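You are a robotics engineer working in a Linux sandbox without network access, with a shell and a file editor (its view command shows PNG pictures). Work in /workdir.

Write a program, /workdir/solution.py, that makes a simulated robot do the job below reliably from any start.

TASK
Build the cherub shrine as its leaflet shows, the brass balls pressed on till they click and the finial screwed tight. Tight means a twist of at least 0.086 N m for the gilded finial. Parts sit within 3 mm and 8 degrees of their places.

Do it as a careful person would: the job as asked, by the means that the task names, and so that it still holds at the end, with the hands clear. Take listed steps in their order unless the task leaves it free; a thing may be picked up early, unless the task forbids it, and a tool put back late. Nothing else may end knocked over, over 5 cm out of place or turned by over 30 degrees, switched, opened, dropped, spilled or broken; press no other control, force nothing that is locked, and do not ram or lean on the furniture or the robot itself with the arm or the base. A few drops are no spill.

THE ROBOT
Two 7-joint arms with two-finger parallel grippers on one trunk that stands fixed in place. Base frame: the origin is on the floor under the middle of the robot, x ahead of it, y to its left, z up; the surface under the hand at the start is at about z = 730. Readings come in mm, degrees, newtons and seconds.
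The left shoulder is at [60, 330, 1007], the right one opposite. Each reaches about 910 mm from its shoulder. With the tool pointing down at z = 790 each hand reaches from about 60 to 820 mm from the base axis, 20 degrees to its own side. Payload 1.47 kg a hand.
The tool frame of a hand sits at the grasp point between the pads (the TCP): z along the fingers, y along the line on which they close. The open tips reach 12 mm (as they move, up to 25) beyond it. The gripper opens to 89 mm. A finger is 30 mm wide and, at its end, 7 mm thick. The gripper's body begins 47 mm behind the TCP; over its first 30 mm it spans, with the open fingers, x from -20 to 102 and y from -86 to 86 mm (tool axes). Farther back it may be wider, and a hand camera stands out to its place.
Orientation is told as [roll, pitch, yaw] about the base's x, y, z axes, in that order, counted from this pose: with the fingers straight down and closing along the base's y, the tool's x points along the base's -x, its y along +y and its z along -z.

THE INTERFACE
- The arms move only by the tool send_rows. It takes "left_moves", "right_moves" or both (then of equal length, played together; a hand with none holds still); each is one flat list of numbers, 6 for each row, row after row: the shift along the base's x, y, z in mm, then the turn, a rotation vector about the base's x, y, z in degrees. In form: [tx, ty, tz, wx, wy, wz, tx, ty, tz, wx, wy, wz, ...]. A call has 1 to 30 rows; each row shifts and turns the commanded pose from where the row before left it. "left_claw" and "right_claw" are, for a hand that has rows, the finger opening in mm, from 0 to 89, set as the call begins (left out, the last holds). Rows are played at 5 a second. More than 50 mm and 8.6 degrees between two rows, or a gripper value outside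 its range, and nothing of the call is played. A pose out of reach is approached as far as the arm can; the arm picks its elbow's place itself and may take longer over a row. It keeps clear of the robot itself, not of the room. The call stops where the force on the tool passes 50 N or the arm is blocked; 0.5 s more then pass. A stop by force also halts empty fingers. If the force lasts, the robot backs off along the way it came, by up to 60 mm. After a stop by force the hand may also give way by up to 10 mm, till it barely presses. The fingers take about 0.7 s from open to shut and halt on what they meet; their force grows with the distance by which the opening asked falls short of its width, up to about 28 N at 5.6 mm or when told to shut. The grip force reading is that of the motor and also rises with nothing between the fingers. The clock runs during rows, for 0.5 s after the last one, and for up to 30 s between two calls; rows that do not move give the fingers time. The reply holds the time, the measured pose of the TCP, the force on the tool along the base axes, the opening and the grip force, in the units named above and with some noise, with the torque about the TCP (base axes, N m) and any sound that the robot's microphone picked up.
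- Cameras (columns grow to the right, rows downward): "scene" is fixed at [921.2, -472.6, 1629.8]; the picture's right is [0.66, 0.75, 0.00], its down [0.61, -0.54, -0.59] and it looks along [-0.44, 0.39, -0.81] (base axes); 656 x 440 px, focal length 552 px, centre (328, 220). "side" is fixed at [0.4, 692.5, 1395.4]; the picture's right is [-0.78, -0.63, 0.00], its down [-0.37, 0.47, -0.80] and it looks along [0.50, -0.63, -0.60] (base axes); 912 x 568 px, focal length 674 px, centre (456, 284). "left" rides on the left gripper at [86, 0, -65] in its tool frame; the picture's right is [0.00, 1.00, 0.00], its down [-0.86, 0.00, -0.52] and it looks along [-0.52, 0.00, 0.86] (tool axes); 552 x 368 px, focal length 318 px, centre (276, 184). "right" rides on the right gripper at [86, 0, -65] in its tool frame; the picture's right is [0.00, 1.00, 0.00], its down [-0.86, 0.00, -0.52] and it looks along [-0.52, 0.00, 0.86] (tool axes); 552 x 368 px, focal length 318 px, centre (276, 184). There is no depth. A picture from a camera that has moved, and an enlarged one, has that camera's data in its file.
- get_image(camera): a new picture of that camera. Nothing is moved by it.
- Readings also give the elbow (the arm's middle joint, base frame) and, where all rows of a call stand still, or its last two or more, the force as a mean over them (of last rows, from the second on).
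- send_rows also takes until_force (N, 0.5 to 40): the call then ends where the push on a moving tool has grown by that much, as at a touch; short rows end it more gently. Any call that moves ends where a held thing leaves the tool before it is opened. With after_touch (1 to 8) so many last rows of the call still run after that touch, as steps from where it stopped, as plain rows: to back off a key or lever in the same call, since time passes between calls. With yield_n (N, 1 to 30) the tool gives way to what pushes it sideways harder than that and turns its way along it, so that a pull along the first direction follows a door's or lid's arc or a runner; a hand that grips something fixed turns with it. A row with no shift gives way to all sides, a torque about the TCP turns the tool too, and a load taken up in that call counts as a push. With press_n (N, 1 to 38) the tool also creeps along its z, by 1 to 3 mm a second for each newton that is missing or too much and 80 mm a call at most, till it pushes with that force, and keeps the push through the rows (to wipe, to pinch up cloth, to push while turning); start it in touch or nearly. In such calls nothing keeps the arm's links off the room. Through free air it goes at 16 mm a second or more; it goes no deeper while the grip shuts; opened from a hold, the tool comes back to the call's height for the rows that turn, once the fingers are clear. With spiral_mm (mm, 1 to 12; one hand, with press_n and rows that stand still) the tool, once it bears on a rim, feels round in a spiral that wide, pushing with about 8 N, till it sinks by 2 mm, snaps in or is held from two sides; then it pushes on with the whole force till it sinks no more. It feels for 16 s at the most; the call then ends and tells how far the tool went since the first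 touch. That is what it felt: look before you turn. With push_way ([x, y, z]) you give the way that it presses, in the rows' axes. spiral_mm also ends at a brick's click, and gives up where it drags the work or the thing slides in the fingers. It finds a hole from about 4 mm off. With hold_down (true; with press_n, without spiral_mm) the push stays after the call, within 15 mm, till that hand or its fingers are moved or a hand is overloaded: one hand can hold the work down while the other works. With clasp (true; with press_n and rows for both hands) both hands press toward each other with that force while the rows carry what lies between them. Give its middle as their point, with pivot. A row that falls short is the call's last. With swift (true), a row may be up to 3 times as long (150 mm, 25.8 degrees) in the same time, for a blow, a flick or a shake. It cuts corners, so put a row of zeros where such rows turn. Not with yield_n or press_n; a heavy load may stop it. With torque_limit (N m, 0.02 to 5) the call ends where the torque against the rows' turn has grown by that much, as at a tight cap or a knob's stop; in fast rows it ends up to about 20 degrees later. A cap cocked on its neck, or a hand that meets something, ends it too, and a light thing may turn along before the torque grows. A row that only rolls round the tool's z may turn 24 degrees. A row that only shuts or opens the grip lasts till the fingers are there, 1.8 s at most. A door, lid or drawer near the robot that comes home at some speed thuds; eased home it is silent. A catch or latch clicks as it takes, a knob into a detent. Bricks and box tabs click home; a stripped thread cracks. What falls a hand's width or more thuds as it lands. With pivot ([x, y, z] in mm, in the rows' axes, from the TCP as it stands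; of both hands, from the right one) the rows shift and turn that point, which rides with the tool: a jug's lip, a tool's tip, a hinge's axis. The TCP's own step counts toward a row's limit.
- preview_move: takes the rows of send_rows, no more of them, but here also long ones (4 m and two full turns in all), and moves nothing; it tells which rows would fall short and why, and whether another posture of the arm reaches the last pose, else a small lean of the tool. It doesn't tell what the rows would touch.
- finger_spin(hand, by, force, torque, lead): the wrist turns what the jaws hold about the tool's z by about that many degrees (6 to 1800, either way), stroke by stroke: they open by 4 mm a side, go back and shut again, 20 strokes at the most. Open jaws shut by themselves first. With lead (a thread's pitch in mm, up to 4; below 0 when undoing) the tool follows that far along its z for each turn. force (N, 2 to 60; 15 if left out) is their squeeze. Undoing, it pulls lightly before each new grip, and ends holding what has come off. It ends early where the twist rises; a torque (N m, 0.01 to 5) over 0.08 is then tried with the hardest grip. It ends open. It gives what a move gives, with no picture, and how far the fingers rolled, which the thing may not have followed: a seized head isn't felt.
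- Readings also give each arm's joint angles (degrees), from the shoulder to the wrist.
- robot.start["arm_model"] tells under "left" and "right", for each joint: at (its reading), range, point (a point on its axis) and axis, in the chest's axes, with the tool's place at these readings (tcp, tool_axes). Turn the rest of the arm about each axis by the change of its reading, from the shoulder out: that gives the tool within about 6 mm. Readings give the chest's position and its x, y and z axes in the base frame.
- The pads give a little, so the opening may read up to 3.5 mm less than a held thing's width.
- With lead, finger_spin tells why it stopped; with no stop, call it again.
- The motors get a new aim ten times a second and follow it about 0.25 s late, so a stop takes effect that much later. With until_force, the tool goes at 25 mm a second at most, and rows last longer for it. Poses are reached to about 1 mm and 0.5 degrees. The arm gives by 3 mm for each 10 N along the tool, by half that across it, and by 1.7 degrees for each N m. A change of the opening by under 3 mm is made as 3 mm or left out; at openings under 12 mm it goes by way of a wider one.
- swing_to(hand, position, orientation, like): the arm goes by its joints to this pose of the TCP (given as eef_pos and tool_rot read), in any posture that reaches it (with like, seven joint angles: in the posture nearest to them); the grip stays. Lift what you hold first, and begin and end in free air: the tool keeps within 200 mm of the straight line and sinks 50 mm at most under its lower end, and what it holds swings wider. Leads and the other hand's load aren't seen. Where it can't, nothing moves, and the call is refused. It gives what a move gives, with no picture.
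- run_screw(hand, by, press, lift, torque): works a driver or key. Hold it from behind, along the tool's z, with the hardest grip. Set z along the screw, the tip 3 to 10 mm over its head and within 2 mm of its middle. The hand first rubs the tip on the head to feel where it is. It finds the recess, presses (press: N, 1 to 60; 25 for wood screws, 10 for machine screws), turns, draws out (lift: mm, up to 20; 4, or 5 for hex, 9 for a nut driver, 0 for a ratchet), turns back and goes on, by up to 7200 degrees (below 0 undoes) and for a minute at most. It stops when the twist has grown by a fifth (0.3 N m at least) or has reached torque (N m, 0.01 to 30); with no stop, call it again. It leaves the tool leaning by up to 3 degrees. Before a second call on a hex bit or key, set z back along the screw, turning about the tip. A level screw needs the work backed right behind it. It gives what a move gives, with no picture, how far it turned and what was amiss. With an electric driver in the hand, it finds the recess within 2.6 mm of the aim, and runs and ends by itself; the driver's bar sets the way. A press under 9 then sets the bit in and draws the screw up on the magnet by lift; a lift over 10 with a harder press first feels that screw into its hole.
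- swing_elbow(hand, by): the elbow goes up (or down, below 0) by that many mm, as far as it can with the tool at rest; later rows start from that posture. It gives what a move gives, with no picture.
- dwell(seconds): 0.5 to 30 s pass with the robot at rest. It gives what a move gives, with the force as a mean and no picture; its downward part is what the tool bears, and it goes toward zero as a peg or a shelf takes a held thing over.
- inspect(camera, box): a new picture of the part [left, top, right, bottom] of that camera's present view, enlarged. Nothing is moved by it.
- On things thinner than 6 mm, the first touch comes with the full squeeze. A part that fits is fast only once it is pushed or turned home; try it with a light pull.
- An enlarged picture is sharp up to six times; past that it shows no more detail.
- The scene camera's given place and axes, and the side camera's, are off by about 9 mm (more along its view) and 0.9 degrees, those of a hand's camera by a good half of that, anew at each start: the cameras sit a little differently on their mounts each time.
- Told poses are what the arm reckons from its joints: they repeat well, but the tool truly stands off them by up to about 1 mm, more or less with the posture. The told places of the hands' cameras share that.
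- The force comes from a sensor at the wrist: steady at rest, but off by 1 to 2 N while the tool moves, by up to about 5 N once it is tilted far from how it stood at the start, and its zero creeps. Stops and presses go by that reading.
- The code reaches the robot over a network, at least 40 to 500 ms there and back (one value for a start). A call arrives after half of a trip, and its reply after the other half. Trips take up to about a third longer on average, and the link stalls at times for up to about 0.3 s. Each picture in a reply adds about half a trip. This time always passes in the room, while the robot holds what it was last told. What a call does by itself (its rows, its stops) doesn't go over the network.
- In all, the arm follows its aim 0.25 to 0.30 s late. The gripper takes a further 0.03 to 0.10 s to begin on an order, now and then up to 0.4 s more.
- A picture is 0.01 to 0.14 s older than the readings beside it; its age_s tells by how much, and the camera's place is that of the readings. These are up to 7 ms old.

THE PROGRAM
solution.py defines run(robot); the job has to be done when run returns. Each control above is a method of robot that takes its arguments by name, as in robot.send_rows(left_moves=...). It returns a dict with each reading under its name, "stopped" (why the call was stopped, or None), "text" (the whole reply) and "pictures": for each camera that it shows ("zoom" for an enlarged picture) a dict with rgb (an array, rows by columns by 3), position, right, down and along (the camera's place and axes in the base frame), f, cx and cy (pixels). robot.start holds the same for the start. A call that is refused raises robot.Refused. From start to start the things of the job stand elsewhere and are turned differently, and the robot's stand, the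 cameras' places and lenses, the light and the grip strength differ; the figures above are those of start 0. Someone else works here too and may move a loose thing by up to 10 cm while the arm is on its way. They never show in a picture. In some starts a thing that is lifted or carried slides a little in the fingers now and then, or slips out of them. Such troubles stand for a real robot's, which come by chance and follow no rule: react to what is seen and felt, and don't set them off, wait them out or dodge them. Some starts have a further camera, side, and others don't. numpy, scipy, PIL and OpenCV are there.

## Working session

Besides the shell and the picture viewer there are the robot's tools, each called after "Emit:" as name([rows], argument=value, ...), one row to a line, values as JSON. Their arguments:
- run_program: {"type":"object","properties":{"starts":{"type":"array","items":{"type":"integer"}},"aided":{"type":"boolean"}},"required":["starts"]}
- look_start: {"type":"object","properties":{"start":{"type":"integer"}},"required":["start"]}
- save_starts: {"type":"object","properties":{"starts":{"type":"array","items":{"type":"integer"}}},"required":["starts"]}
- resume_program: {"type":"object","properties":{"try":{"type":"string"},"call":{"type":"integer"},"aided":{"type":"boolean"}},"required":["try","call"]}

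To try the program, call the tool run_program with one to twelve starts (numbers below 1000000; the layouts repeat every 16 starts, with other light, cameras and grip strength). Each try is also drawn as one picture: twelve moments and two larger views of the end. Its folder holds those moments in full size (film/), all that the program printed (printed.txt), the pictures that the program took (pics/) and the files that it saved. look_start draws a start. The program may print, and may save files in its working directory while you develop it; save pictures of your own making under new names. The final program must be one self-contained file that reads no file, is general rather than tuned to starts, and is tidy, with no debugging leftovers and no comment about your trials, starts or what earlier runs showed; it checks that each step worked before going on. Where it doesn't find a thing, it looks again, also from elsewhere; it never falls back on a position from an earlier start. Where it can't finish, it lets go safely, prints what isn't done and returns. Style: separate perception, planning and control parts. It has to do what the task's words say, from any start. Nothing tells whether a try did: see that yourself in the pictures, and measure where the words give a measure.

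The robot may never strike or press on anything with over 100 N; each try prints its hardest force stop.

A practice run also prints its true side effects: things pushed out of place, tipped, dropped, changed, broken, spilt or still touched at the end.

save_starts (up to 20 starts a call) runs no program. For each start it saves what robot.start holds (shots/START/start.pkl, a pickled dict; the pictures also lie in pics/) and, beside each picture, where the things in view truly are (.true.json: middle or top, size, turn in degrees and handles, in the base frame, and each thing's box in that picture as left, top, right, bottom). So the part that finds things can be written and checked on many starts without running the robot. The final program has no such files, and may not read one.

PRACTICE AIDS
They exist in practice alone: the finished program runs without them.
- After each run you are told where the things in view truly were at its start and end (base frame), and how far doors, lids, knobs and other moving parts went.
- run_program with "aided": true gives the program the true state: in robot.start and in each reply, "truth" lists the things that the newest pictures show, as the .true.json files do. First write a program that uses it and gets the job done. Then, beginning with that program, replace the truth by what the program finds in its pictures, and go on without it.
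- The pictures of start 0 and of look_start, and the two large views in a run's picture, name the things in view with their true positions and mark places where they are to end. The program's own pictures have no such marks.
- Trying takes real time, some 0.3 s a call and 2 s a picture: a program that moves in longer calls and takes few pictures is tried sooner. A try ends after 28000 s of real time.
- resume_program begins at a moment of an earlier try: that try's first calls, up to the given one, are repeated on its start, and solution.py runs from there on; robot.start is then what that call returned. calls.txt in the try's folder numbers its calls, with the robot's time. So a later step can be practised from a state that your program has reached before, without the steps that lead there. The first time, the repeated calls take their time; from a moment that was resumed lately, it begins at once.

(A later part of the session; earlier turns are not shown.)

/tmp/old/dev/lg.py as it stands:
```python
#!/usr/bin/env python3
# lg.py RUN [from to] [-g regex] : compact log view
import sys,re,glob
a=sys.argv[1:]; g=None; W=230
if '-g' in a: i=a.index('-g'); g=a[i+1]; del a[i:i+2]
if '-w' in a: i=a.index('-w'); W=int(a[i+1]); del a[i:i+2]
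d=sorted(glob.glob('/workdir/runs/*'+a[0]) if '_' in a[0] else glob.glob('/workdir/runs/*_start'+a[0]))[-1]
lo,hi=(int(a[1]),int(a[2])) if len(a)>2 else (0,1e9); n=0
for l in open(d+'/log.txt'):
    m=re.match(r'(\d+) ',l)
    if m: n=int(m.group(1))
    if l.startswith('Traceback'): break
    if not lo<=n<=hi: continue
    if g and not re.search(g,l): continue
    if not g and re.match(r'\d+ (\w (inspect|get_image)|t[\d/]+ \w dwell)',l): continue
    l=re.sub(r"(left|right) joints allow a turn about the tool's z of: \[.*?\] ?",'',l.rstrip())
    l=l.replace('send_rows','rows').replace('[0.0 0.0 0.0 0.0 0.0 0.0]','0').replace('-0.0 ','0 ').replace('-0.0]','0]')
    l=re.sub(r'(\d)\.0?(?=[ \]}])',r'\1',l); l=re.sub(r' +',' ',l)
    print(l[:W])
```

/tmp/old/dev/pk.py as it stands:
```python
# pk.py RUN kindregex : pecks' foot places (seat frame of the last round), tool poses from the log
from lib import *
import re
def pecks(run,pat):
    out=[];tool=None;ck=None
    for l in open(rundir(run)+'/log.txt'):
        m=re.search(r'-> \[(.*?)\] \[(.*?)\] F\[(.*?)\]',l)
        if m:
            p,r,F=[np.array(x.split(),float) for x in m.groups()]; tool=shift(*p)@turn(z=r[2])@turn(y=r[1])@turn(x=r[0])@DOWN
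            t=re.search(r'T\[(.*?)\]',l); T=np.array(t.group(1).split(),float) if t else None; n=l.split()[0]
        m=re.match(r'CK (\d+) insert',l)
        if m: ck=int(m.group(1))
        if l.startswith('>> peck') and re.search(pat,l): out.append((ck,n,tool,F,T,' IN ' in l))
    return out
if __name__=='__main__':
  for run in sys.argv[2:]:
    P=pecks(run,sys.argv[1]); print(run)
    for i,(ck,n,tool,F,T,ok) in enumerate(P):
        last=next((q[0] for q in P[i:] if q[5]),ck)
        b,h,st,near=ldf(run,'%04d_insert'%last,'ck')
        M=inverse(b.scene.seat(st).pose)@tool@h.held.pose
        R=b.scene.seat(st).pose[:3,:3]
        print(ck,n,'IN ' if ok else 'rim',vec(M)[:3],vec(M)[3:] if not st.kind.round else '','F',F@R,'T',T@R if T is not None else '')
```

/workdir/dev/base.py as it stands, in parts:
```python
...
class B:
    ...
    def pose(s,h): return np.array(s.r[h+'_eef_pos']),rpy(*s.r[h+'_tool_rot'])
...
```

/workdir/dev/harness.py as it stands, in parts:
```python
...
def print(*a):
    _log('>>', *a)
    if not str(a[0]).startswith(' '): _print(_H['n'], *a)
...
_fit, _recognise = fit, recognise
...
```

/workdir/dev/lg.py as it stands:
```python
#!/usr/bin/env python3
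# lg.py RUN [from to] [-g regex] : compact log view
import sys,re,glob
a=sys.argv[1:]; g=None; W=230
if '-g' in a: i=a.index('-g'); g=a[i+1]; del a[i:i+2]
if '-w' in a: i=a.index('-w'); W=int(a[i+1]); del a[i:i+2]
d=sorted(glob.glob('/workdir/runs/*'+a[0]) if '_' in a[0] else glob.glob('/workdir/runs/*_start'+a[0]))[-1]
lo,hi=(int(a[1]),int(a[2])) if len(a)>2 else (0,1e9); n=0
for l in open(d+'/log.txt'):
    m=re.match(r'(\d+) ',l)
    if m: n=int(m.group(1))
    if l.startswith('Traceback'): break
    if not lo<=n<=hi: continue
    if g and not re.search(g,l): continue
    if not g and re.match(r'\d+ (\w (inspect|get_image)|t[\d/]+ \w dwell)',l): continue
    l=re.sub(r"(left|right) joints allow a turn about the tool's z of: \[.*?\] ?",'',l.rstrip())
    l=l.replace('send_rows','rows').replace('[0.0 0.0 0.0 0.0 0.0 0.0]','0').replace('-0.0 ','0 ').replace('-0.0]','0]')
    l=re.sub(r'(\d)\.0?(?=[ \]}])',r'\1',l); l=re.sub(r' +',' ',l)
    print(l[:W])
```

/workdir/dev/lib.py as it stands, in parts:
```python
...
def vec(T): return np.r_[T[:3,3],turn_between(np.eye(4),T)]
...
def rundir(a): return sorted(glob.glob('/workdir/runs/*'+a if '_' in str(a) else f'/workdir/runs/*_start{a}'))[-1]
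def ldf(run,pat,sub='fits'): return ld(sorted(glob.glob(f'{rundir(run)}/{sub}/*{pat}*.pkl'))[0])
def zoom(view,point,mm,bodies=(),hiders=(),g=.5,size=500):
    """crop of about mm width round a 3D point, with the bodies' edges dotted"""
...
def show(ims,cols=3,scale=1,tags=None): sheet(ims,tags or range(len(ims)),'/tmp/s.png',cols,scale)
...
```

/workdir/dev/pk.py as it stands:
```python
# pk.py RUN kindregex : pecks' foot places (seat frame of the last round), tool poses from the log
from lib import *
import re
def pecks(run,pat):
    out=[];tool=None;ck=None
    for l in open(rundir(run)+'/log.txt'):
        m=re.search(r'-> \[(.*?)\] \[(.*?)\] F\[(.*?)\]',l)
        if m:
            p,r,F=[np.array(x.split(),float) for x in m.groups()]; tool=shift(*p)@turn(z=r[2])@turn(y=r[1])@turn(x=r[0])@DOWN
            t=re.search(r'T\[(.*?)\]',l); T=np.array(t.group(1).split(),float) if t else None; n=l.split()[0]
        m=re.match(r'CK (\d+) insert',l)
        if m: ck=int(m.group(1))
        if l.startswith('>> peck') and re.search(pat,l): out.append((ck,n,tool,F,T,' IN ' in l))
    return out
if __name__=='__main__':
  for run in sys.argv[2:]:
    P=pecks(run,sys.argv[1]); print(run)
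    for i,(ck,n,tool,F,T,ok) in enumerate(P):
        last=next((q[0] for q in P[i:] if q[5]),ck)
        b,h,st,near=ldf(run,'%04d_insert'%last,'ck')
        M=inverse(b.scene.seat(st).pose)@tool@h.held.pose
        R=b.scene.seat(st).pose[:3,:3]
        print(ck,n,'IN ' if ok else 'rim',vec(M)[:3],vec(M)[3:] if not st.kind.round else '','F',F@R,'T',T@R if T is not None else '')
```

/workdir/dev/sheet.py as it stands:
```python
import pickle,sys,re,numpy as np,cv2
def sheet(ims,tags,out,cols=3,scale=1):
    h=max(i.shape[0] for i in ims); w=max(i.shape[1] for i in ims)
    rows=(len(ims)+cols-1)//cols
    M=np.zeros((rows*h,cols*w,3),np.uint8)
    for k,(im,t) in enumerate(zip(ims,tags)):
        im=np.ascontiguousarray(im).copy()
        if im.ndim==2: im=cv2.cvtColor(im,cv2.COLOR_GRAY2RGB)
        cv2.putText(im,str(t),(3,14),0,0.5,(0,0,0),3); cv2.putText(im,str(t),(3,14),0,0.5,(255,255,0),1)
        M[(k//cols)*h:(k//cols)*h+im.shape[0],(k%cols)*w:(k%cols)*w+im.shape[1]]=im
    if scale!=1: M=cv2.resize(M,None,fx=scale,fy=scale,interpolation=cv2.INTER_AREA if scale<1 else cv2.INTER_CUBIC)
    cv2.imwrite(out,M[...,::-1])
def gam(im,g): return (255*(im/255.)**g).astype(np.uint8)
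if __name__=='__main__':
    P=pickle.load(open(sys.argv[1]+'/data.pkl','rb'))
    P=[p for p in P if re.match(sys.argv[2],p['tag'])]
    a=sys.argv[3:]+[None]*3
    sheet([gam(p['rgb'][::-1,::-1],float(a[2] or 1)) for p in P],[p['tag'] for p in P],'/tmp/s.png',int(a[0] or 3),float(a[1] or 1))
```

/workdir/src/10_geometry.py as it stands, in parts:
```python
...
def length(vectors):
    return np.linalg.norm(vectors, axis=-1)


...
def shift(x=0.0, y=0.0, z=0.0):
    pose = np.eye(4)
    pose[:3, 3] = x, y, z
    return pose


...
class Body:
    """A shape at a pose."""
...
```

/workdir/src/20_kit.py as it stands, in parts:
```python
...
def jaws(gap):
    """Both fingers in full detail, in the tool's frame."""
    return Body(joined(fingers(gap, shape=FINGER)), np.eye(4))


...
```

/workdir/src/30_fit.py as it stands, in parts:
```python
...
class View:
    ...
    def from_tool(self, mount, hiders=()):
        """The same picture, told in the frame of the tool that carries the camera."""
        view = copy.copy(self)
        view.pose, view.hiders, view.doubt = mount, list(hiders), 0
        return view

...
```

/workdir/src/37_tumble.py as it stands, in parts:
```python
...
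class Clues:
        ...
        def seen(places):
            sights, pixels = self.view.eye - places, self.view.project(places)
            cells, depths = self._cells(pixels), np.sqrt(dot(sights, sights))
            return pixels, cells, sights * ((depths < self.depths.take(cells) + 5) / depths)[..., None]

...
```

View /tmp/s.png

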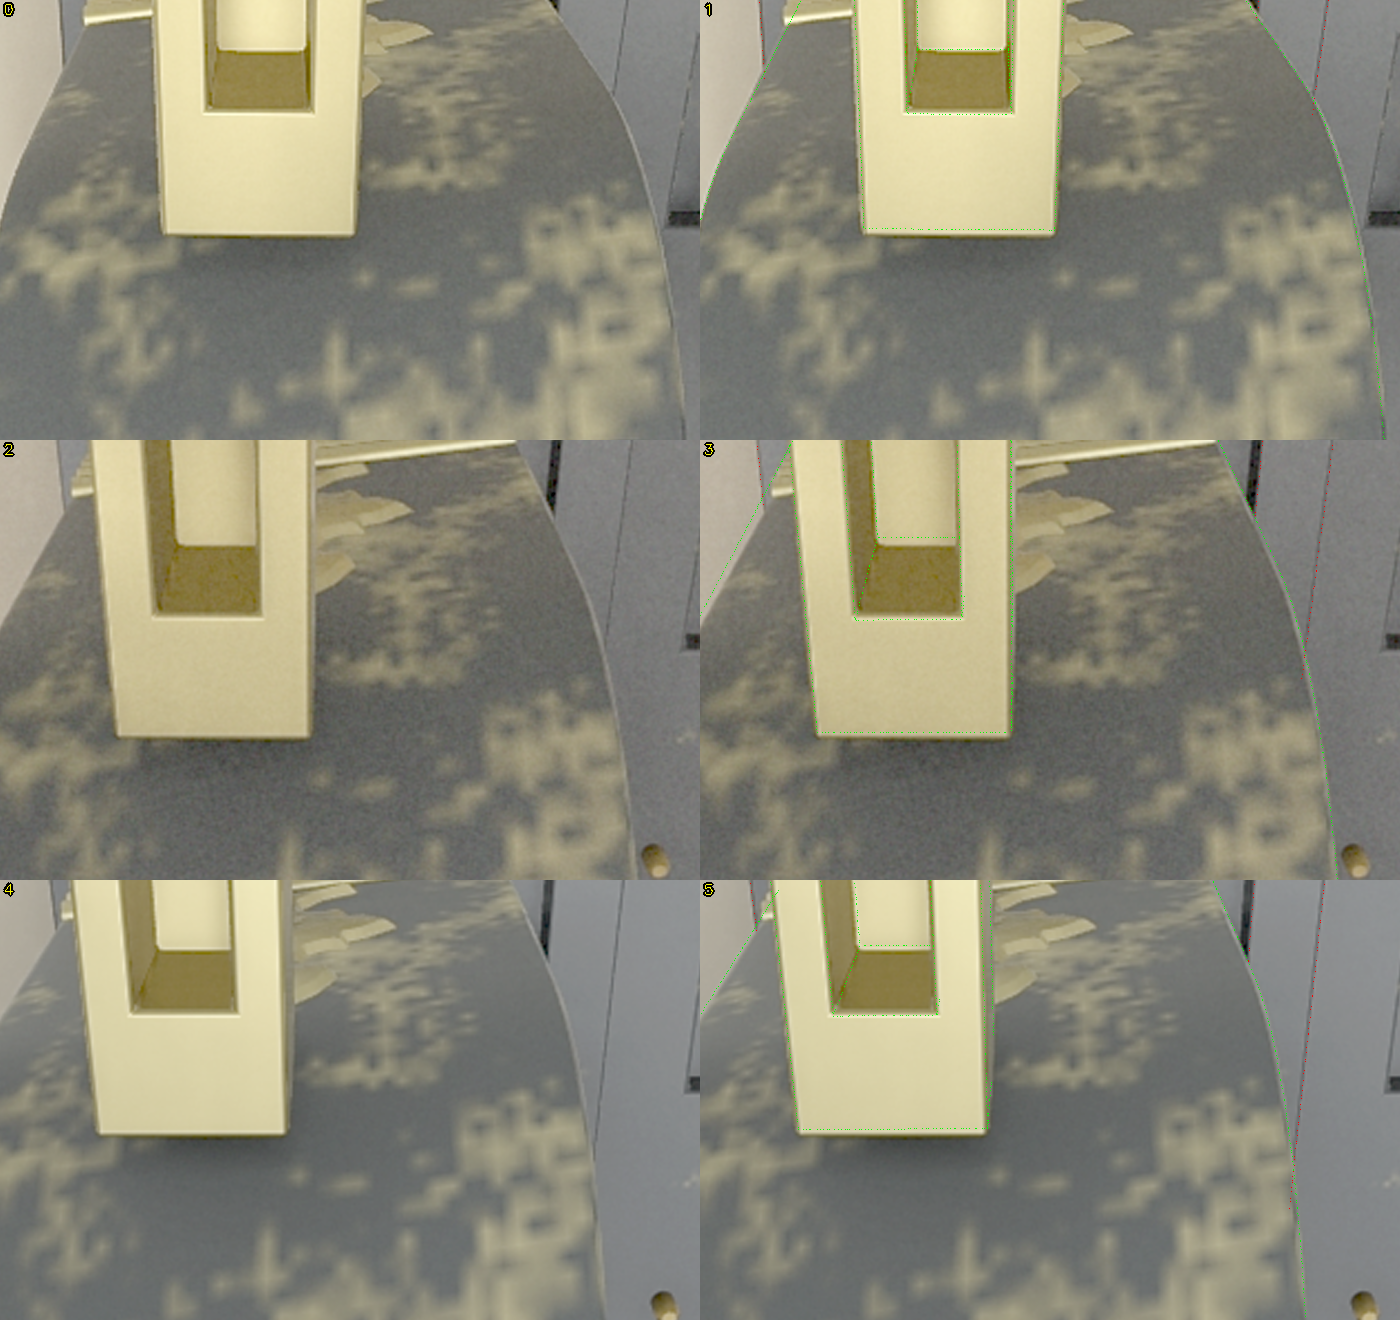

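```bash
cd /workdir/dev; for k in medallion panel deck; do echo == $k; python3 pk.py $k 047_start{74..85} 2>&1 | sed 's/ F .*//' | sed 's/  */ /g' | awk '/^047/{printf "\n%s:", substr($1,10); next}{ $1=""; $2=""; printf " |%s", $0}'; echo; done
```

```text
== medallion

74: |  rim [-0.1 0.02 8.16] [ 0.3 -0.04 0.05] |  rim [-0.36 0.75 8.23] [-0.1 0.24 0.05] |  rim [-0.45 1.05 8.33] [-0.1 0.24 0.05] |  IN [-0.08 0.24 0.13] [-0.1 0.24 0.05]
75: |  IN [ 0.5 0.42 -0.68] [-0.14 -0.17 0.19]
76: |  rim [ 0.42 -0. 7.28] [ 0.25 -0.14 -0.08] |  rim [0.28 0.94 7.17] [ 0.15 0.24 -0.08] |  rim [0.29 0.89 6.75] [-0.35 0.05 -0.13] |  IN [ 0.3 0.29 -0.42] [ 0.25 -0.14 -0.08]
77: |  rim [0.15 0.57 7.43] [ 0.35 -0.19 -0.27] |  rim [0.26 1.08 7.81] [-0.05 0.3 -0.25] |  IN [0.23 0.76 0.28] [-0.55 0.01 0.18]
78: |  IN [ 0.08 -0.15 -0.22] [-0.55 0.1 0.06]
79: |  rim [-0.74 0.36 8.36] [ 0.23 -0.05 -0.14] |  rim [-0.14 -0.24 7.66] [ 0.23 -0.05 -0.14] |  IN [ 0.5 -0.6 -0.03] [-0.47 -0.05 0.37]
80: |  rim [-0.15 -0.14 8.95] [0.34 0.15 0.13] |  rim [0.14 0. 9.24] [-0.16 -0.15 0.07] |  rim [ 1.21 0.77 10.04] [-0.16 -0.15 0.07] |  rim [-1.09 -1.01 9.84] [-0.06 -0.15 -0.43] |  rim [ 1.01 -1.62 9.14] [-0.06 -0.15 0.07] |  rim [-0.32 1.32 9.74] [-0.06 0.24 0.05] |  rim [-0.26 -1.01 8.45] [ 0.45 -0.44 0.11] |  rim [1.49 1.21 9.74] [-0.06 0.14 0.03] |  rim [-1.31 0.18 9.84] [ 0.24 -0.25 0.05] |  IN [ 0.34 -0.97 0.74] [ 0.24 -0.15 0.07]
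81: |  IN [-0.22 -0.01 -0.05] [-0.07 -0.11 -0.03]
82: |  IN [-0.31 0.16 -0.1 ] [-0.2 -0.07 -0.13]
83: |  IN [ 0.07 -0.06 0.43] [-0.1 0.36 0.12]
84: |  IN [-0.43 0.2 2.41] [ 0.05 0.15 -0.14]
85: |  IN [-0.07 -0.12 0.4 ] [ 0.46 -0.21 -0.06]
== panel

74: |  IN [-0.18 -0.03 5. ] [ 0.06 -0.26 -0.19]
75: |  IN [0.17 0.2 1.39] [ 0.04 -0.06 -0.34]
76: |  IN [ 0.18 -0.1 2.01] [-0.21 -0.08 0.22]
77: |  rim [-0.16 3.37 11.27] [ 0.2 -0.13 179.61] |  rim [-0.57 2.37 10.36] [ 0.2 0.49 179.71] |  rim [-0.78 3.09 10.45] [ 0.05 0.49 179.71] |  rim [-0.49 1.86 10.66] [ 0.2 0.49 179.71] |  rim [-0.31 3.83 11.26] [ 0.52 0.49 179.71] |  rim [-0.31 2.75 11.26] [ 0.36 0.49 179.61] |  IN [0.52 0.3 3.96] [ 0.01 -0.13 -0.09]
78: |  IN [-0.32 -0.51 3.11] [ 0.01 0.1 -0.09]
79: |  IN [0.27 0.16 1.29] [ 0.25 0.06 -0.09]
80: |  rim [ 0.04 0.48 13.25] [ 0.24 -0.07 0.35] |  IN [0.56 0.74 4.55] [ 0.24 -0.07 -0.15]
81: |  rim [ 0.22 -0.44 8.89] [ 0.09 -0.12 -0. ] |  IN [-0.03 0.56 1.19] [ 0.09 -0.02 -0.1 ]
82: |  IN [0.7 1.07 1.42] [ 0.28 -0.25 -0.25]
83: |  IN [0.02 0.56 1.59] [0.06 0.22 0.02]
84: |  rim [ 0.42 -1. 7.58] [-0.18 0.09 0.2 ] |  IN [1.53 1.03 3.07] [0.22 0.09 0.1 ]
85: |  IN [-0.4 -0.47 0.58] [-0.1 0.14 0.2 ]
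== deck

74: |  IN [0.33 0.2 1.22] [-0.17 0.17 0.13]
75: |  IN [0.39 0.85 0.9 ] [ 0.19 -0.11 0.04]
76: |  IN [-0.19 0.24 0.95] [ 0.24 -0.16 -0.06]
77: |  IN [ 0.11 -0.01 1.19] [-0.27 -0.11 -0.18]
78: |  rim [-0.37 -0.34 19.5 ] [ 0.11 0.05 -0.05] |  IN [-0.32 -0.05 1.13] [-0.08 0.45 0.35]
79: |  IN [ 0.05 -0.26 0.33] [ 0.01 -0.16 -0.13]
80: |  IN [0.48 0.42 1.01] [ 0.1 -0.07 0.15]
81: |  IN [0.54 1.1 0.5 ] [ 0.08 -0.01 0.06]
82: |  IN [-0.66 0.29 1.15] [ 0.14 -0.15 -0.2 ]
83: |  IN [-0.94 -0.1 0.87] [0.09 0.04 0.03]
84: |  rim [ 0.38 0.58 20.89] [-0.12 -0.3 -0.24] |  rim [ 0.47 0.28 19.69] [0.08 0.2 0.17] |  rim [ 0.22 -0.05 19.19] [ 0.18 0.1 -0.13] |  rim [ 0.07 0.56 20.29] [-0.32 0.1 -0.14] |  rim [ 0.2 -0.14 19.19] [ 0.18 0.1 -0.13] |  IN [-0.06 -0.3 1.39] [ 0.18 0.2 -0.03]
85: |  rim [-0.03 0.68 18.95] [-0.11 -0.31 0.37] |  IN [0.24 0.28 0.78] [-0.21 0.09 -0.14]
```

```bash
cd /workdir; python3 dev/lg.py 047_start77 350 520 -g 'MOVE|>>|CK|STOCK|fit_held|fit_face|stopped|swing' -w 170 | cut -c1-170
```

```text
350 t622/796 r swing_to -> [622.5 -248.8 958.9] [-0.1 0.1 90.3] F[-0.1 -0.3 -0.1] g0.0
CK 357 seat cherub panel
358 t636/807 r swing_to -> [419.8 -150.3 1130.2] [0.2 0 179.9] F[0 0.2 -0.3] g2.4
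361 t643/812 l swing_to -> [419.8 9.6 1212.9] [0 -23.9 -90] F[-0.2 0.4 -0.6] g70.0
 FIT 0363_112_fit_face_panel sup 0.73 ext 512 moved [-1.05 0 -3.94 -0 -0.05 -0 ]
 FIT 0363_113_fit_face_panel sup 0.73 ext 512 moved [-1.05 0 -3.93 -0 -0.05 -0 ]
 FIT 0363_114_fit_face_panel sup 0.73 ext 512 moved [-1.05 0 -3.94 -0 -0.05 -0 ]
 FIT 0363_115_fit_face_panel sup 0.73 ext 512 moved [ -1.05 0 -11.93 -0 -0.05 -0 ]
 FIT 0363_116_fit_face_panel sup 0.73 ext 515 moved [ -1.05 0 -19.93 -0 -0.05 -0 ]
364 t649/817 l swing_to -> [284.7 425.1 1130.6] [0 -0.2 180] F[1 0 0.4] g70.0
365 t652/818 r swing_to -> [542.4 -65.4 985.7] [0 0 -177.4] F[0.1 0 -0.6] g2.4
 FIT 0368_119_fit_held_panel sup 0.57 ext 176 moved [ 0 0.36 -0 -0.02 0 -0 ]
 FIT 0368_120_fit_held_panel sup 0.57 ext 176 moved [ 0 0.36 -0 -0.03 0 -0 ]
 FIT 0368_121_fit_held_panel sup 0.57 ext 176 moved [ 0 0.36 -0 -0.03 0 -0 ]
 FIT 0368_122_fit_held_panel sup 0.58 ext 177 moved [ 0 -0 0 0.02 0 -0 ]
370 t656/823 r swing_to -> [538.7 25.8 981.6] [0 0.1 -177.6] F[-0.4 0.1 -0.5] g2.4
 FIT 0373_125_fit_held_panel sup 0.59 ext 172 moved [ 0 -0.13 0 0.05 0 -0 ]
CK 373 insert cherub panel
382 t673/863 r rows {until_force: 3 moves: 13x[0 0 -12.8 0 0 0]} -> [539 25.4 954.3] [-0.3 0.1 -177.7] F[-0.5 0 0.6] g2.4 T[-0.01 0.03 -0.01] stopped in row 5 (right hand
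>> peck cherub panel rim [ 0.22 0.25 -10.81 -0.33 0.04 0.01]
385 t677/874 r rows {until_force: 3 moves: 13x[0 0 -13 0 0 0]} -> [538.6 25.4 953.4] [0.1 0.1 -177.6] F[-0.3 -0.1 -0.5] g2.4 T[0.05 0.01 0] stopped in row 4 (right hand):
>> peck cherub panel rim [ 0.62 0.25 -9.91 0.07 0.05 -0.09]
390 t684/891 r rows {until_force: 3 moves: 13x[0 0 -12.1 0 0 0]} -> [538.1 26.1 953.5] [0.1 0.2 -177.6] F[-0.1 0 -0.4] g2.4 T[0.01 0 -0.02] stopped in row 4 (right hand):
>> peck cherub panel rim [ 1.12 -0.45 -10.01 0.07 0.15 -0.09]
394 t689/910 r rows {until_force: 3 moves: 13x[0 0 -12.7 0 0 0]} -> [538.7 24.9 953.7] [0.1 0.1 -177.6] F[0 0.2 -0.5] g2.4 T[0.02 0.02 0] stopped in row 4 (right hand): T
>> peck cherub panel rim [ 0.52 0.75 -10.21 0.07 0.05 -0.09]
399 t696/931 r rows {until_force: 3 moves: 13x[0 0 -12.7 0 0 0]} -> [539.3 26.9 954.3] [0.1 -0.1 -177.6] F[-1.1 0 0.2] g2.4 T[0.02 -0.03 0] stopped in row 4 (right hand):
>> peck cherub panel rim [ -0.08 -1.25 -10.81 0.08 -0.15 -0.09]
402 t700/941 r rows {until_force: 3 moves: 13x[0 0 -13 0 0 0]} -> [539.1 25.8 954.3] [0.1 0 -177.7] F[-0.5 -0.2 0.1] g2.4 T[0.01 -0.03 -0.02] stopped in row 4 (right hand
>> peck cherub panel rim [ 0.12 -0.15 -10.81 0.07 -0.05 0.01]
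>> Step 11: the cherub panel doesn't go into its seat.
CK 403 recover
CK 404 do cherub panel
405 t712/962 r swing_to -> [419.9 -150.3 1129.8] [-0.2 0.1 -179.8] F[-0.4 -0.2 0.1] g2.4
407 t718/967 l swing_to -> [419.2 10.1 1217.2] [-0.1 -23.8 -89.9] F[-0.2 0.7 -0.2] g70.0
 FIT 0409_127_fit_face_panel sup 0.62 ext 514 moved [ 0.29 0 2.82 -0 0.17 -0 ]
 FIT 0409_128_fit_face_panel sup 0.62 ext 514 moved [ 0.29 0 2.82 -0 0.16 -0 ]
 FIT 0409_129_fit_face_panel sup 0.62 ext 514 moved [ 0.29 0 2.82 -0 0.16 -0 ]
 FIT 0409_130_fit_face_panel sup 0.62 ext 514 moved [ 0.29 0 -5.17 -0 0.16 -0 ]
 FIT 0409_131_fit_face_panel sup 0.62 ext 514 moved [ 0.29 0 -13.17 -0 0.16 -0 ]
410 t724/973 l swing_to -> [285.5 425.5 1130] [-0.2 0.1 179.9] F[0.6 -0.2 0.8] g70.0
411 t728/977 r swing_to -> [424.3 180.3 1089] [0 0 -0.2] F[-0.2 -0.1 -0.2] g2.4
412 t729/978 r swing_to -> [465.4 236.8 928.8] [0 0 -0.1] F[0.4 -0.6 -0.9] g2.4
 FIT 0414_132_fit_held_panel sup 0.55 ext 169 moved [ 0 0.8 -0.07 -0.71 0 -0 ]
 FIT 0414_133_fit_held_panel sup 0.54 ext 170 moved [ 0 0.79 -0.06 -0.7 0 -0 ]
 FIT 0414_134_fit_held_panel sup 0.55 ext 170 moved [ 0 0.79 -0.06 -0.69 0 -0 ]
 FIT 0414_135_fit_held_panel sup 0.52 ext 169 moved [ 0 -0.01 -0.01 -0.06 0 -0 ]
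416 t736/987 r rows {until_force: 2.5 moves: 10x[0 0 -9 0 0 0]} -> [465.3 236.9 892.4] [-0.4 -0.3 -0.1] F[0.2 0.1 1] g2.4 T[-0.03 0.02 -0.02] stopped in row 6 (right hand
>> Step 11: there was no way to bring the cherub panel to its seat.
CK 418 recover
419 t742/999 r swing_to -> [466.9 201.7 1110.2] [0.1 31.2 -89.8] F[-1.1 0.5 -0.3] g14.0
423 t747/1003 r swing_to -> [319.5 206.9 1076.2] [26.5 13.6 -49.5] F[-1.1 0.8 -0.8] g84.7
427 t753/1010 r swing_to -> [561.8 92.8 1062] [-35.8 34 -139.6] F[-1.2 0.8 -0.4] g49.7
CK 430 stock
STOCK 0.7s {'cherub panel': -1} finial [348, 133, 755] up0 s0.47
CK 430 fallen
>> fallen r170 cherub panel [466, 242, 807] up1 s0.62
431 t764/1023 r swing_to -> [466.6 248 982.9] [0.2 16 -90] F[0 0.1 -0.4] g14.7
434 t769/1027 r swing_to -> [426.4 120.7 928.7] [-49.7 21.4 156.8] F[-1.3 1.4 -0.3] g14.7
437 t774/1031 r swing_to -> [376.2 -241.6 1067.2] [-11.2 24.2 172.7] F[-0.7 0.8 0] g14.7
438 t776/1032 r swing_to -> [285 -425.4 1129.9] [-0.1 0.1 180] F[-0.3 -0.2 0.3] g14.7
439 t778/1033 l swing_to -> [518.1 334.2 947.7] [30.1 -3.6 -172.4] F[-0.2 0.3 -0.5] g70.0
CK 442 fallen
>> fallen r20 cherub panel [466, 242, 807] up1 s0.72
CK 442 do cherub panel
MOVE left cherub panel [466, 242, 807] up1 s0.72 -> [538 21 866] cost 0 w 3 lean 0 0.0
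443 t788/1045 l swing_to -> [466.5 237.2 959.4] [-0.1 -0.2 179.8] F[0.6 -0.3 0.6] g14.7
449 t799/1058 l rows {moves: 7x[0 0 44 0 0 0]} -> [467.8 237.4 916.1] [-0.3 0.1 -179.1] F[0.8 0.2 0.3] g0 T[-0.04 0.13 -0.01] stopped in row 5 (left hand): the held thing
>> Step 11: the cherub panel slipped out of the fingers.
CK 450 recover
453 t806/1066 l swing_to -> [427.6 242.2 1110.3] [-0.3 31.1 179.8] F[1 0.3 0.4] g8.0
457 t811/1070 l swing_to -> [433 95.3 1076.2] [-26.4 13.4 139.6] F[1.6 0 0.7] g84.3
461 t817/1075 l swing_to -> [596 242.2 1086.6] [0 1.1 -179.9] F[0.5 -0.2 0.5] g49.7
CK 464 stock
STOCK 0.6s {'cherub panel': -1} finial [348, 133, 755] up0 s0.47
CK 464 fallen
>> fallen r170 cherub panel [465, 242, 807] up1 s0.60
465 t830/1088 l swing_to -> [445.2 252.8 982.5] [7.9 18.1 -116.7] F[1.4 -0.3 0.5] g14.3
468 t835/1092 l swing_to -> [425.6 121.8 928.7] [-49.3 21.4 156.9] F[2.3 -0.8 1.1] g14.3
471 t840/1095 l swing_to -> [556.8 293.7 948.8] [-30 -3.5 -97.8] F[0.7 -0.1 0.5] g14.3
CK 473 fallen
>> fallen r20 cherub panel [466, 242, 807] up1 s0.66
CK 473 do cherub panel
MOVE left cherub panel [466, 242, 807] up1 s0.66 -> [538 21 866] cost 0 w 3 lean 0 0.0
474 t850/1107 l swing_to -> [465.9 237.3 958.7] [-0.2 0 -179.2] F[0.9 0 0.7] g14.3
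CK 480 seat cherub panel
481 t863/1121 l swing_to -> [419.9 150 1130.2] [0 -0.1 179.9] F[0.6 0.2 0.1] g2.4
484 t870/1128 r swing_to -> [419.9 -10.3 1212.6] [0.2 -23.8 90] F[-1.2 0 -0.4] g69.6
 FIT 0486_144_fit_face_panel sup 0.65 ext 513 moved [-0.98 -0 -1.46 0 -0.23 0 ]
 FIT 0486_145_fit_face_panel sup 0.65 ext 513 moved [-0.98 -0 -1.46 0 -0.23 0 ]
 FIT 0486_146_fit_face_panel sup 0.65 ext 513 moved [-0.98 -0 -1.46 0 -0.23 0 ]
 FIT 0486_147_fit_face_panel sup 0.65 ext 513 moved [-0.98 -0 -9.45 0 -0.23 0 ]
 FIT 0486_148_fit_face_panel sup 0.65 ext 513 moved [ -0.97 -0 -17.45 0 -0.23 0 ]
487 t876/1135 r swing_to -> [284.9 -425 1129.9] [0.1 0 179.8] F[0.1 0 0.1] g69.6
488 t878/1138 l swing_to -> [573.2 -2.5 1118.7] [-0.2 -0.2 91.1] F[0.8 -0.3 -0.1] g2.4
489 t881/1141 l swing_to -> [541.4 -64.3 985.2] [-0.1 -0.3 2.4] F[0.7 0 -0.1] g2.4
 FIT 0492_151_fit_held_panel sup 0.59 ext 183 moved [ 0 -0.34 -0.01 0.09 0 -0 ]
 FIT 0492_152_fit_held_panel sup 0.60 ext 183 moved [ 0 -0.34 -0.01 0.1 0 -0 ]
 FIT 0492_153_fit_held_panel sup 0.60 ext 183 moved [ 0 -0.34 -0.01 0.1 0 -0 ]
 FIT 0492_154_fit_held_panel sup 0.60 ext 183 moved [ 0 -0.02 0 -0 0 0 ]
494 t886/1147 l swing_to -> [536.8 26.5 983.8] [0 0.2 2.5] F[1.2 -0.3 0] g2.4
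 FIT 0497_157_fit_held_panel sup 0.56 ext 168 moved [ 0 0.27 0.03 -0.31 0 0 ]
CK 497 insert cherub panel
506 t903/1169 l rows {until_force: 3 moves: 13x[0 0 -12.3 0 0 0]} -> [537.6 26.6 947] [-0.2 0.1 2.6] F[1 -0.2 1.1] g2.4 T[0.01 0.18 0] stopped in row 13 (left hand): TOUC
>> peck cherub panel IN [-0.18 -0.27 -0.96 -0.02 0.13 0.09]
CK 509 do wing
MOVE left wing [541, -120, 774] up1 s0.61 -> [621 66 914] cost 0.3 w 5.6 lean 3 0.0
510 t910/1177 l swing_to -> [539.5 -110.5 860.3] [-0.9 -2.8 90.7] F[1.1 -0.4 0.4] g14.0
CK 517 seat wing
518 t924/1193 l swing_to -> [517.8 21.9 1053.1] [-0.9 -3.1 135.9] F[1 -0.2 0.6] g5.9
519 t927/1196 l swing_to -> [420.5 149.7 1130] [0 -4 179.8] F[1 -0.3 0.5] g5.9
```

```bash
cd /workdir/dev; python3 lg.py 047_start77 350 364 -w 170 | cut -c1-170; cat > /tmp/x.py <<'E'
from lib import *
ims=[]
for n in ('0363_112','0409_127'):
    body,views,slack,reach,hiders,k,r=ldf('047_start77',n)
    v=views[0]; b=Body(body.shape,r.pose); print(vec(r.pose))
    ims.append(zoom(v,(0,0,20),70,[b,jaws(2.4)],g=.5,size=600))
body,views,slack,reach,hiders,k,r=ldf('047_start77','0373_125')
ims.append(zoom(views[0],(0,0,110),150,[Body(body.shape,r.pose)],g=.5,size=600))
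show(ims,3,.8)
E
python3 - < /tmp/x.py
```

```text
350 t622/796 r swing_to -> [622.5 -248.8 958.9] [-0.1 0.1 90.3] F[-0.1 -0.3 -0.1] g0.0
352 t625/798 r rows {moves: 2x0 claw: 14} -> [622.3 -249.1 959.4] [-0.2 0 90.3] F[0 -0.1 -0.1] g14.0
 FIT 0353_111_pick_panel sup 0.60 ext 255 moved [ 0.26 -1.87 -0.09 -0 -0 -0.48]
354 t626/800 r rows {moves: 2x[0.3 -1.6 -20.1 0 0.2 -0.7]} -> [622.6 -250.3 939.1] [0.2 0 89.3] F[-0.1 0 -0.1] g14.0
355 t630/802 r rows {until_force: 6 moves: 14x[0 -0.4 -49.8 0 -0.2 0.3]} -> [622.8 -250.6 888.6] [0.2 0 89.8] F[-0.2 0.1 0] g14.0
356 t632/803 r rows {moves: 2x0 claw: 0} -> [622.2 -250.8 889.4] [0.2 0 89.8] F[0 -0.3 -0.3] g2.4
357 t634/805 r rows {moves: 7x[0 0 44 0 0 0]} -> [622.7 -250.8 933.6] [0.2 0 89.8] F[-0.3 0.1 -0.3] g2.4
CK 357 seat cherub panel
358 t636/807 r swing_to -> [419.8 -150.3 1130.2] [0.2 0 179.9] F[0 0.2 -0.3] g2.4
360 t639/809 l rows {moves: 2x0 claw: 70} -> [285.2 424.8 1129.9] [-0.1 0 -180] F[0.3 -0.1 0.3] g70.0
361 t643/812 l swing_to -> [419.8 9.6 1212.9] [0 -23.9 -90] F[-0.2 0.4 -0.6] g70.0
 FIT 0363_112_fit_face_panel sup 0.73 ext 512 moved [-1.05 0 -3.94 -0 -0.05 -0 ]
 FIT 0363_113_fit_face_panel sup 0.73 ext 512 moved [-1.05 0 -3.93 -0 -0.05 -0 ]
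 FIT 0363_114_fit_face_panel sup 0.73 ext 512 moved [-1.05 0 -3.94 -0 -0.05 -0 ]
 FIT 0363_115_fit_face_panel sup 0.73 ext 512 moved [ -1.05 0 -11.93 -0 -0.05 -0 ]
 FIT 0363_116_fit_face_panel sup 0.73 ext 515 moved [ -1.05 0 -19.93 -0 -0.05 -0 ]
364 t649/817 l swing_to -> [284.7 425.1 1130.6] [0 -0.2 180] F[1 0 0.4] g70.0
[ -1.24   1.7  143.69 180.    -0.     0.08]
[  -0.76    1.89  146.51 -179.97    0.      0.18]
```

View /tmp/s.png

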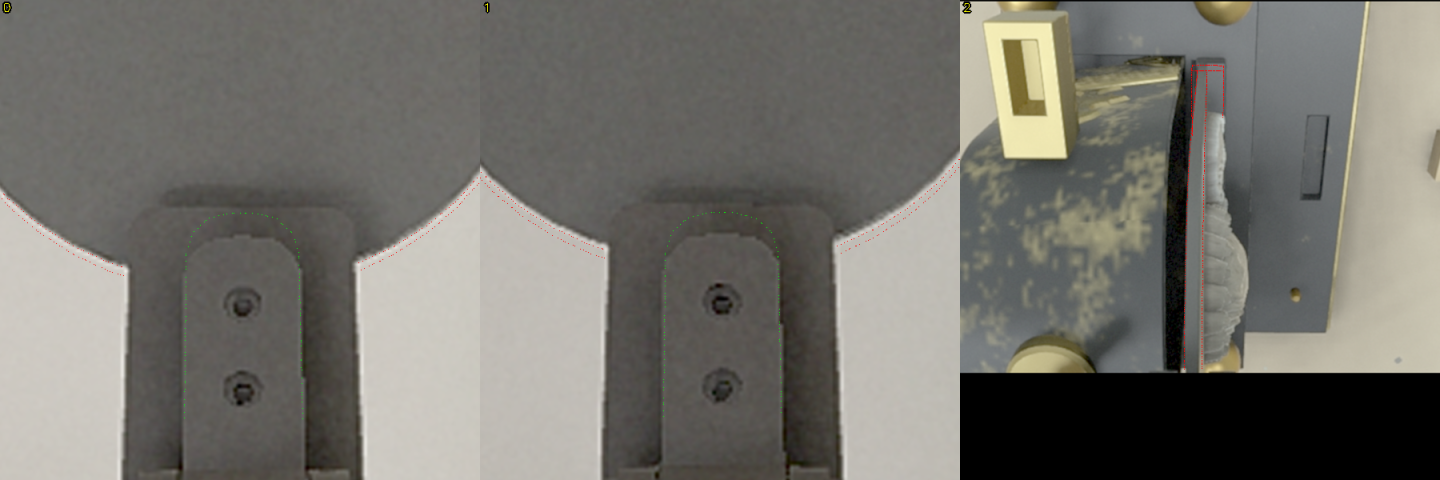

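```bash
cd /workdir/dev; cat > /tmp/x.py <<'E'
from lib import *
import lib
data=[]
for s in range(74,86):
    d=rundir(f'047_start{s}'); seen=set()
    for f in sorted(glob.glob(d+'/fits/*fit_face_*.pkl')):
        n=os.path.basename(f)[:4]
        if n in seen: continue
        seen.add(n)
        body,views,slack,reach,hiders,k,r=ld(f); v=views[0]
        gap=round(length(v.hiders[0].pose[:3,3]-v.hiders[1].pose[:3,3]),1)
        w=v.from_tool(v.pose,[]); out=[]
        for z in (-6,-4,-2,0,2,4):
            j=jaws(gap); j.pose=shift(z=z)
            q=lib._fit(j,[w],[1,1,1,.3,.3,.3],.8,[body],count=700); out.append('%+.1f:%.2f'%(q.pose[2,3],q.support))
        print(s,n,body.kind.name[-5:],'moved',(vec(r.pose)-vec(body.pose))[[0,2]].round(1),'sup %.2f'%r.support,' '.join(out))
E
python3 - < /tmp/x.py
```

```text
74 0412 panel moved [-0.7 -5.2] sup 0.60 -3.4:0.54 -3.0:0.55 -2.7:0.55 +0.3:0.51 +0.7:0.50 +3.9:0.40
74 0444 wing moved [0.7 1.2] sup 0.55 -4.6:0.32 -4.3:0.32 -0.2:0.54 +0.1:0.54 +0.4:0.55 +3.9:0.34
74 0475 wing moved [-0.6 -0.6] sup 0.43 -6.1:0.33 -3.2:0.35 -0.2:0.52 +0.1:0.53 +0.5:0.53 +4.4:0.37
75 0433 panel moved [-1.7  0.2] sup 0.72 -4.4:0.39 -3.9:0.39 -0.1:0.58 +0.2:0.58 +3.2:0.48 +3.5:0.48
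75 0477 wing moved [1.7 0.6] sup 0.55 -5.6:0.32 -5.2:0.32 -0.1:0.48 +0.3:0.49 +0.6:0.50 +3.1:0.38
75 0507 wing moved [-1.6 -0.3] sup 0.54 -5.5:0.28 -4.5:0.31 -0.1:0.50 +0.3:0.51 +0.7:0.50 +3.5:0.34
76 0363 panel moved [ 0.3 -0.9] sup 0.75 -4.7:0.41 -4.2:0.41 -0.2:0.60 +0.1:0.60 +0.5:0.60 +3.7:0.44
76 0398 wing moved [-0.9 -0.8] sup 0.49 -6.1:0.30 -2.9:0.31 -0.2:0.47 +0.2:0.48 +0.6:0.49 +5.3:0.30
76 0426 wing moved [ 0.  -0.1] sup 0.50 -5.9:0.31 -2.9:0.32 -0.2:0.49 +0.2:0.49 +0.6:0.50 +3.7:0.33
77 0363 panel moved [-1.1 -3.9] sup 0.73 -6.5:0.44 -3.2:0.57 -2.9:0.58 +0.2:0.50 +0.6:0.50 +4.2:0.38
77 0409 panel moved [0.5 2.8] sup 0.62 -7.0:0.46 -2.8:0.57 -2.6:0.58 +0.1:0.54 +0.5:0.54 +3.9:0.41
77 0486 panel moved [-1.2 -1.5] sup 0.65 -4.7:0.32 -4.2:0.33 -0.2:0.46 +0.1:0.45 +2.5:0.38 +3.9:0.36
77 0523 wing moved [0.3 0.7] sup 0.46 -6.6:0.30 -3.8:0.32 -0.1:0.48 +0.3:0.48 +0.7:0.49 +5.0:0.32
77 0553 wing moved [ 0.8 -0.1] sup 0.50 -6.8:0.33 -3.1:0.39 -0.3:0.53 +0.0:0.54 +0.4:0.54 +4.9:0.38
78 0400 panel moved [-1.  -3.7] sup 0.73 -3.7:0.52 -3.4:0.53 -3.1:0.53 +0.2:0.47 +0.5:0.47 +4.3:0.36
78 0433 wing moved [-2.   0.9] sup 0.40 -5.5:0.32 -5.2:0.32 -0.1:0.49 +0.2:0.50 +0.6:0.50 +4.0:0.33
78 0464 wing moved [-1.  -0.3] sup 0.45 -7.2:0.31 -2.7:0.38 -0.2:0.54 +0.2:0.55 +0.6:0.56 +4.6:0.40
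79 0344 panel moved [-2.4 -0.9] sup 0.70 -4.6:0.46 -4.1:0.47 -0.2:0.61 +0.1:0.61 +3.7:0.54 +4.0:0.54
79 0374 wing moved [0.1 1. ] sup 0.51 -6.1:0.32 -3.0:0.37 -0.2:0.56 +0.2:0.57 +0.5:0.58 +4.9:0.36
79 0402 wing moved [1.4 0.9] sup 0.59 -6.1:0.34 -3.6:0.37 -0.2:0.56 +0.1:0.57 +0.5:0.56 +4.5:0.39
80 0481 panel moved [-0.8 -4.5] sup 0.70 -4.1:0.61 -3.8:0.63 -0.2:0.54 +0.2:0.54 +0.5:0.54 +4.2:0.41
80 0523 wing moved [0.4 0.5] sup 0.47 -6.0:0.34 -3.0:0.38 -0.3:0.57 +0.0:0.58 +0.4:0.58 +3.0:0.45
80 0557 wing moved [-1.   0.3] sup 0.44 -7.5:0.34 -2.9:0.37 -0.3:0.54 +0.1:0.55 +0.4:0.57 +5.4:0.41
81 0390 panel moved [-0.2  1.6] sup 0.76 -4.7:0.40 -4.3:0.41 -0.1:0.58 +0.2:0.58 +0.5:0.58 +3.7:0.45
81 0435 wing moved [0.8 0.6] sup 0.49 -6.5:0.31 -3.5:0.36 -0.3:0.55 +0.1:0.55 +0.4:0.56 +3.8:0.35
81 0469 wing moved [-2.2  3.6] sup 0.54 -4.9:0.32 -2.7:0.35 -0.1:0.53 +0.3:0.53 +0.6:0.53 +2.9:0.42
82 0336 panel moved [-0.2 -0.7] sup 0.74 -4.7:0.44 -4.2:0.45 -0.1:0.57 +0.2:0.58 +0.4:0.58 +4.6:0.47
82 0373 wing moved [ 0.9 -0.2] sup 0.51 -5.3:0.32 -4.9:0.32 -0.2:0.52 +0.2:0.53 +0.6:0.53 +4.7:0.35
82 0402 wing moved [0.8 0.1] sup 0.52 -5.5:0.34 -5.2:0.32 -0.2:0.50 +0.2:0.51 +0.5:0.51 +5.2:0.36
83 0620 panel moved [-1.9 -0.1] sup 0.73 -4.8:0.42 -4.4:0.42 -0.1:0.61 +0.2:0.62 +0.5:0.61 +3.8:0.46
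83 0757 panel moved [-2.2  2.5] sup 0.73 -4.6:0.45 -4.3:0.47 -0.1:0.56 +0.3:0.56 +0.6:0.56 +4.9:0.48
83 0801 wing moved [0.7 0.8] sup 0.44 -6.8:0.31 -3.4:0.33 -0.1:0.50 +0.3:0.51 +0.6:0.52 +3.3:0.34
83 0837 wing moved [-0.8  0.1] sup 0.61 -4.6:0.45 -3.7:0.46 +0.1:0.61 +0.2:0.61 +0.4:0.62 +4.1:0.50
83 0858 wing moved [ 0.9 -1.2] sup 0.47 -5.0:0.34 -3.5:0.35 +0.1:0.51 +0.4:0.52 +0.7:0.52 +4.9:0.36
84 0372 panel moved [-1.3  0.6] sup 0.71 -4.8:0.41 -4.4:0.40 -0.1:0.59 +0.1:0.60 +0.4:0.60 +3.8:0.44
84 0416 wing moved [-2.3  0.8] sup 0.41 -6.3:0.31 -3.2:0.32 -0.1:0.48 +0.2:0.49 +0.6:0.49 +5.3:0.35
84 0467 wing moved [1.  0.9] sup 0.50 -7.3:0.38 -3.0:0.42 -0.1:0.59 +0.3:0.59 +0.7:0.58 +3.7:0.43
85 0415 panel moved [-1.3 -0.1] sup 0.78 -4.8:0.42 -4.4:0.42 -0.1:0.65 +0.2:0.66 +2.6:0.48 +3.9:0.48
85 0446 wing moved [0.6 0.5] sup 0.47 -7.6:0.40 -2.9:0.44 -0.2:0.57 +0.2:0.58 +0.7:0.60 +3.1:0.50
85 0480 wing moved [-1.5 -0.1] sup 0.49 -5.4:0.31 -2.9:0.37 -0.1:0.53 +0.3:0.55 +0.6:0.55 +4.0:0.40
```

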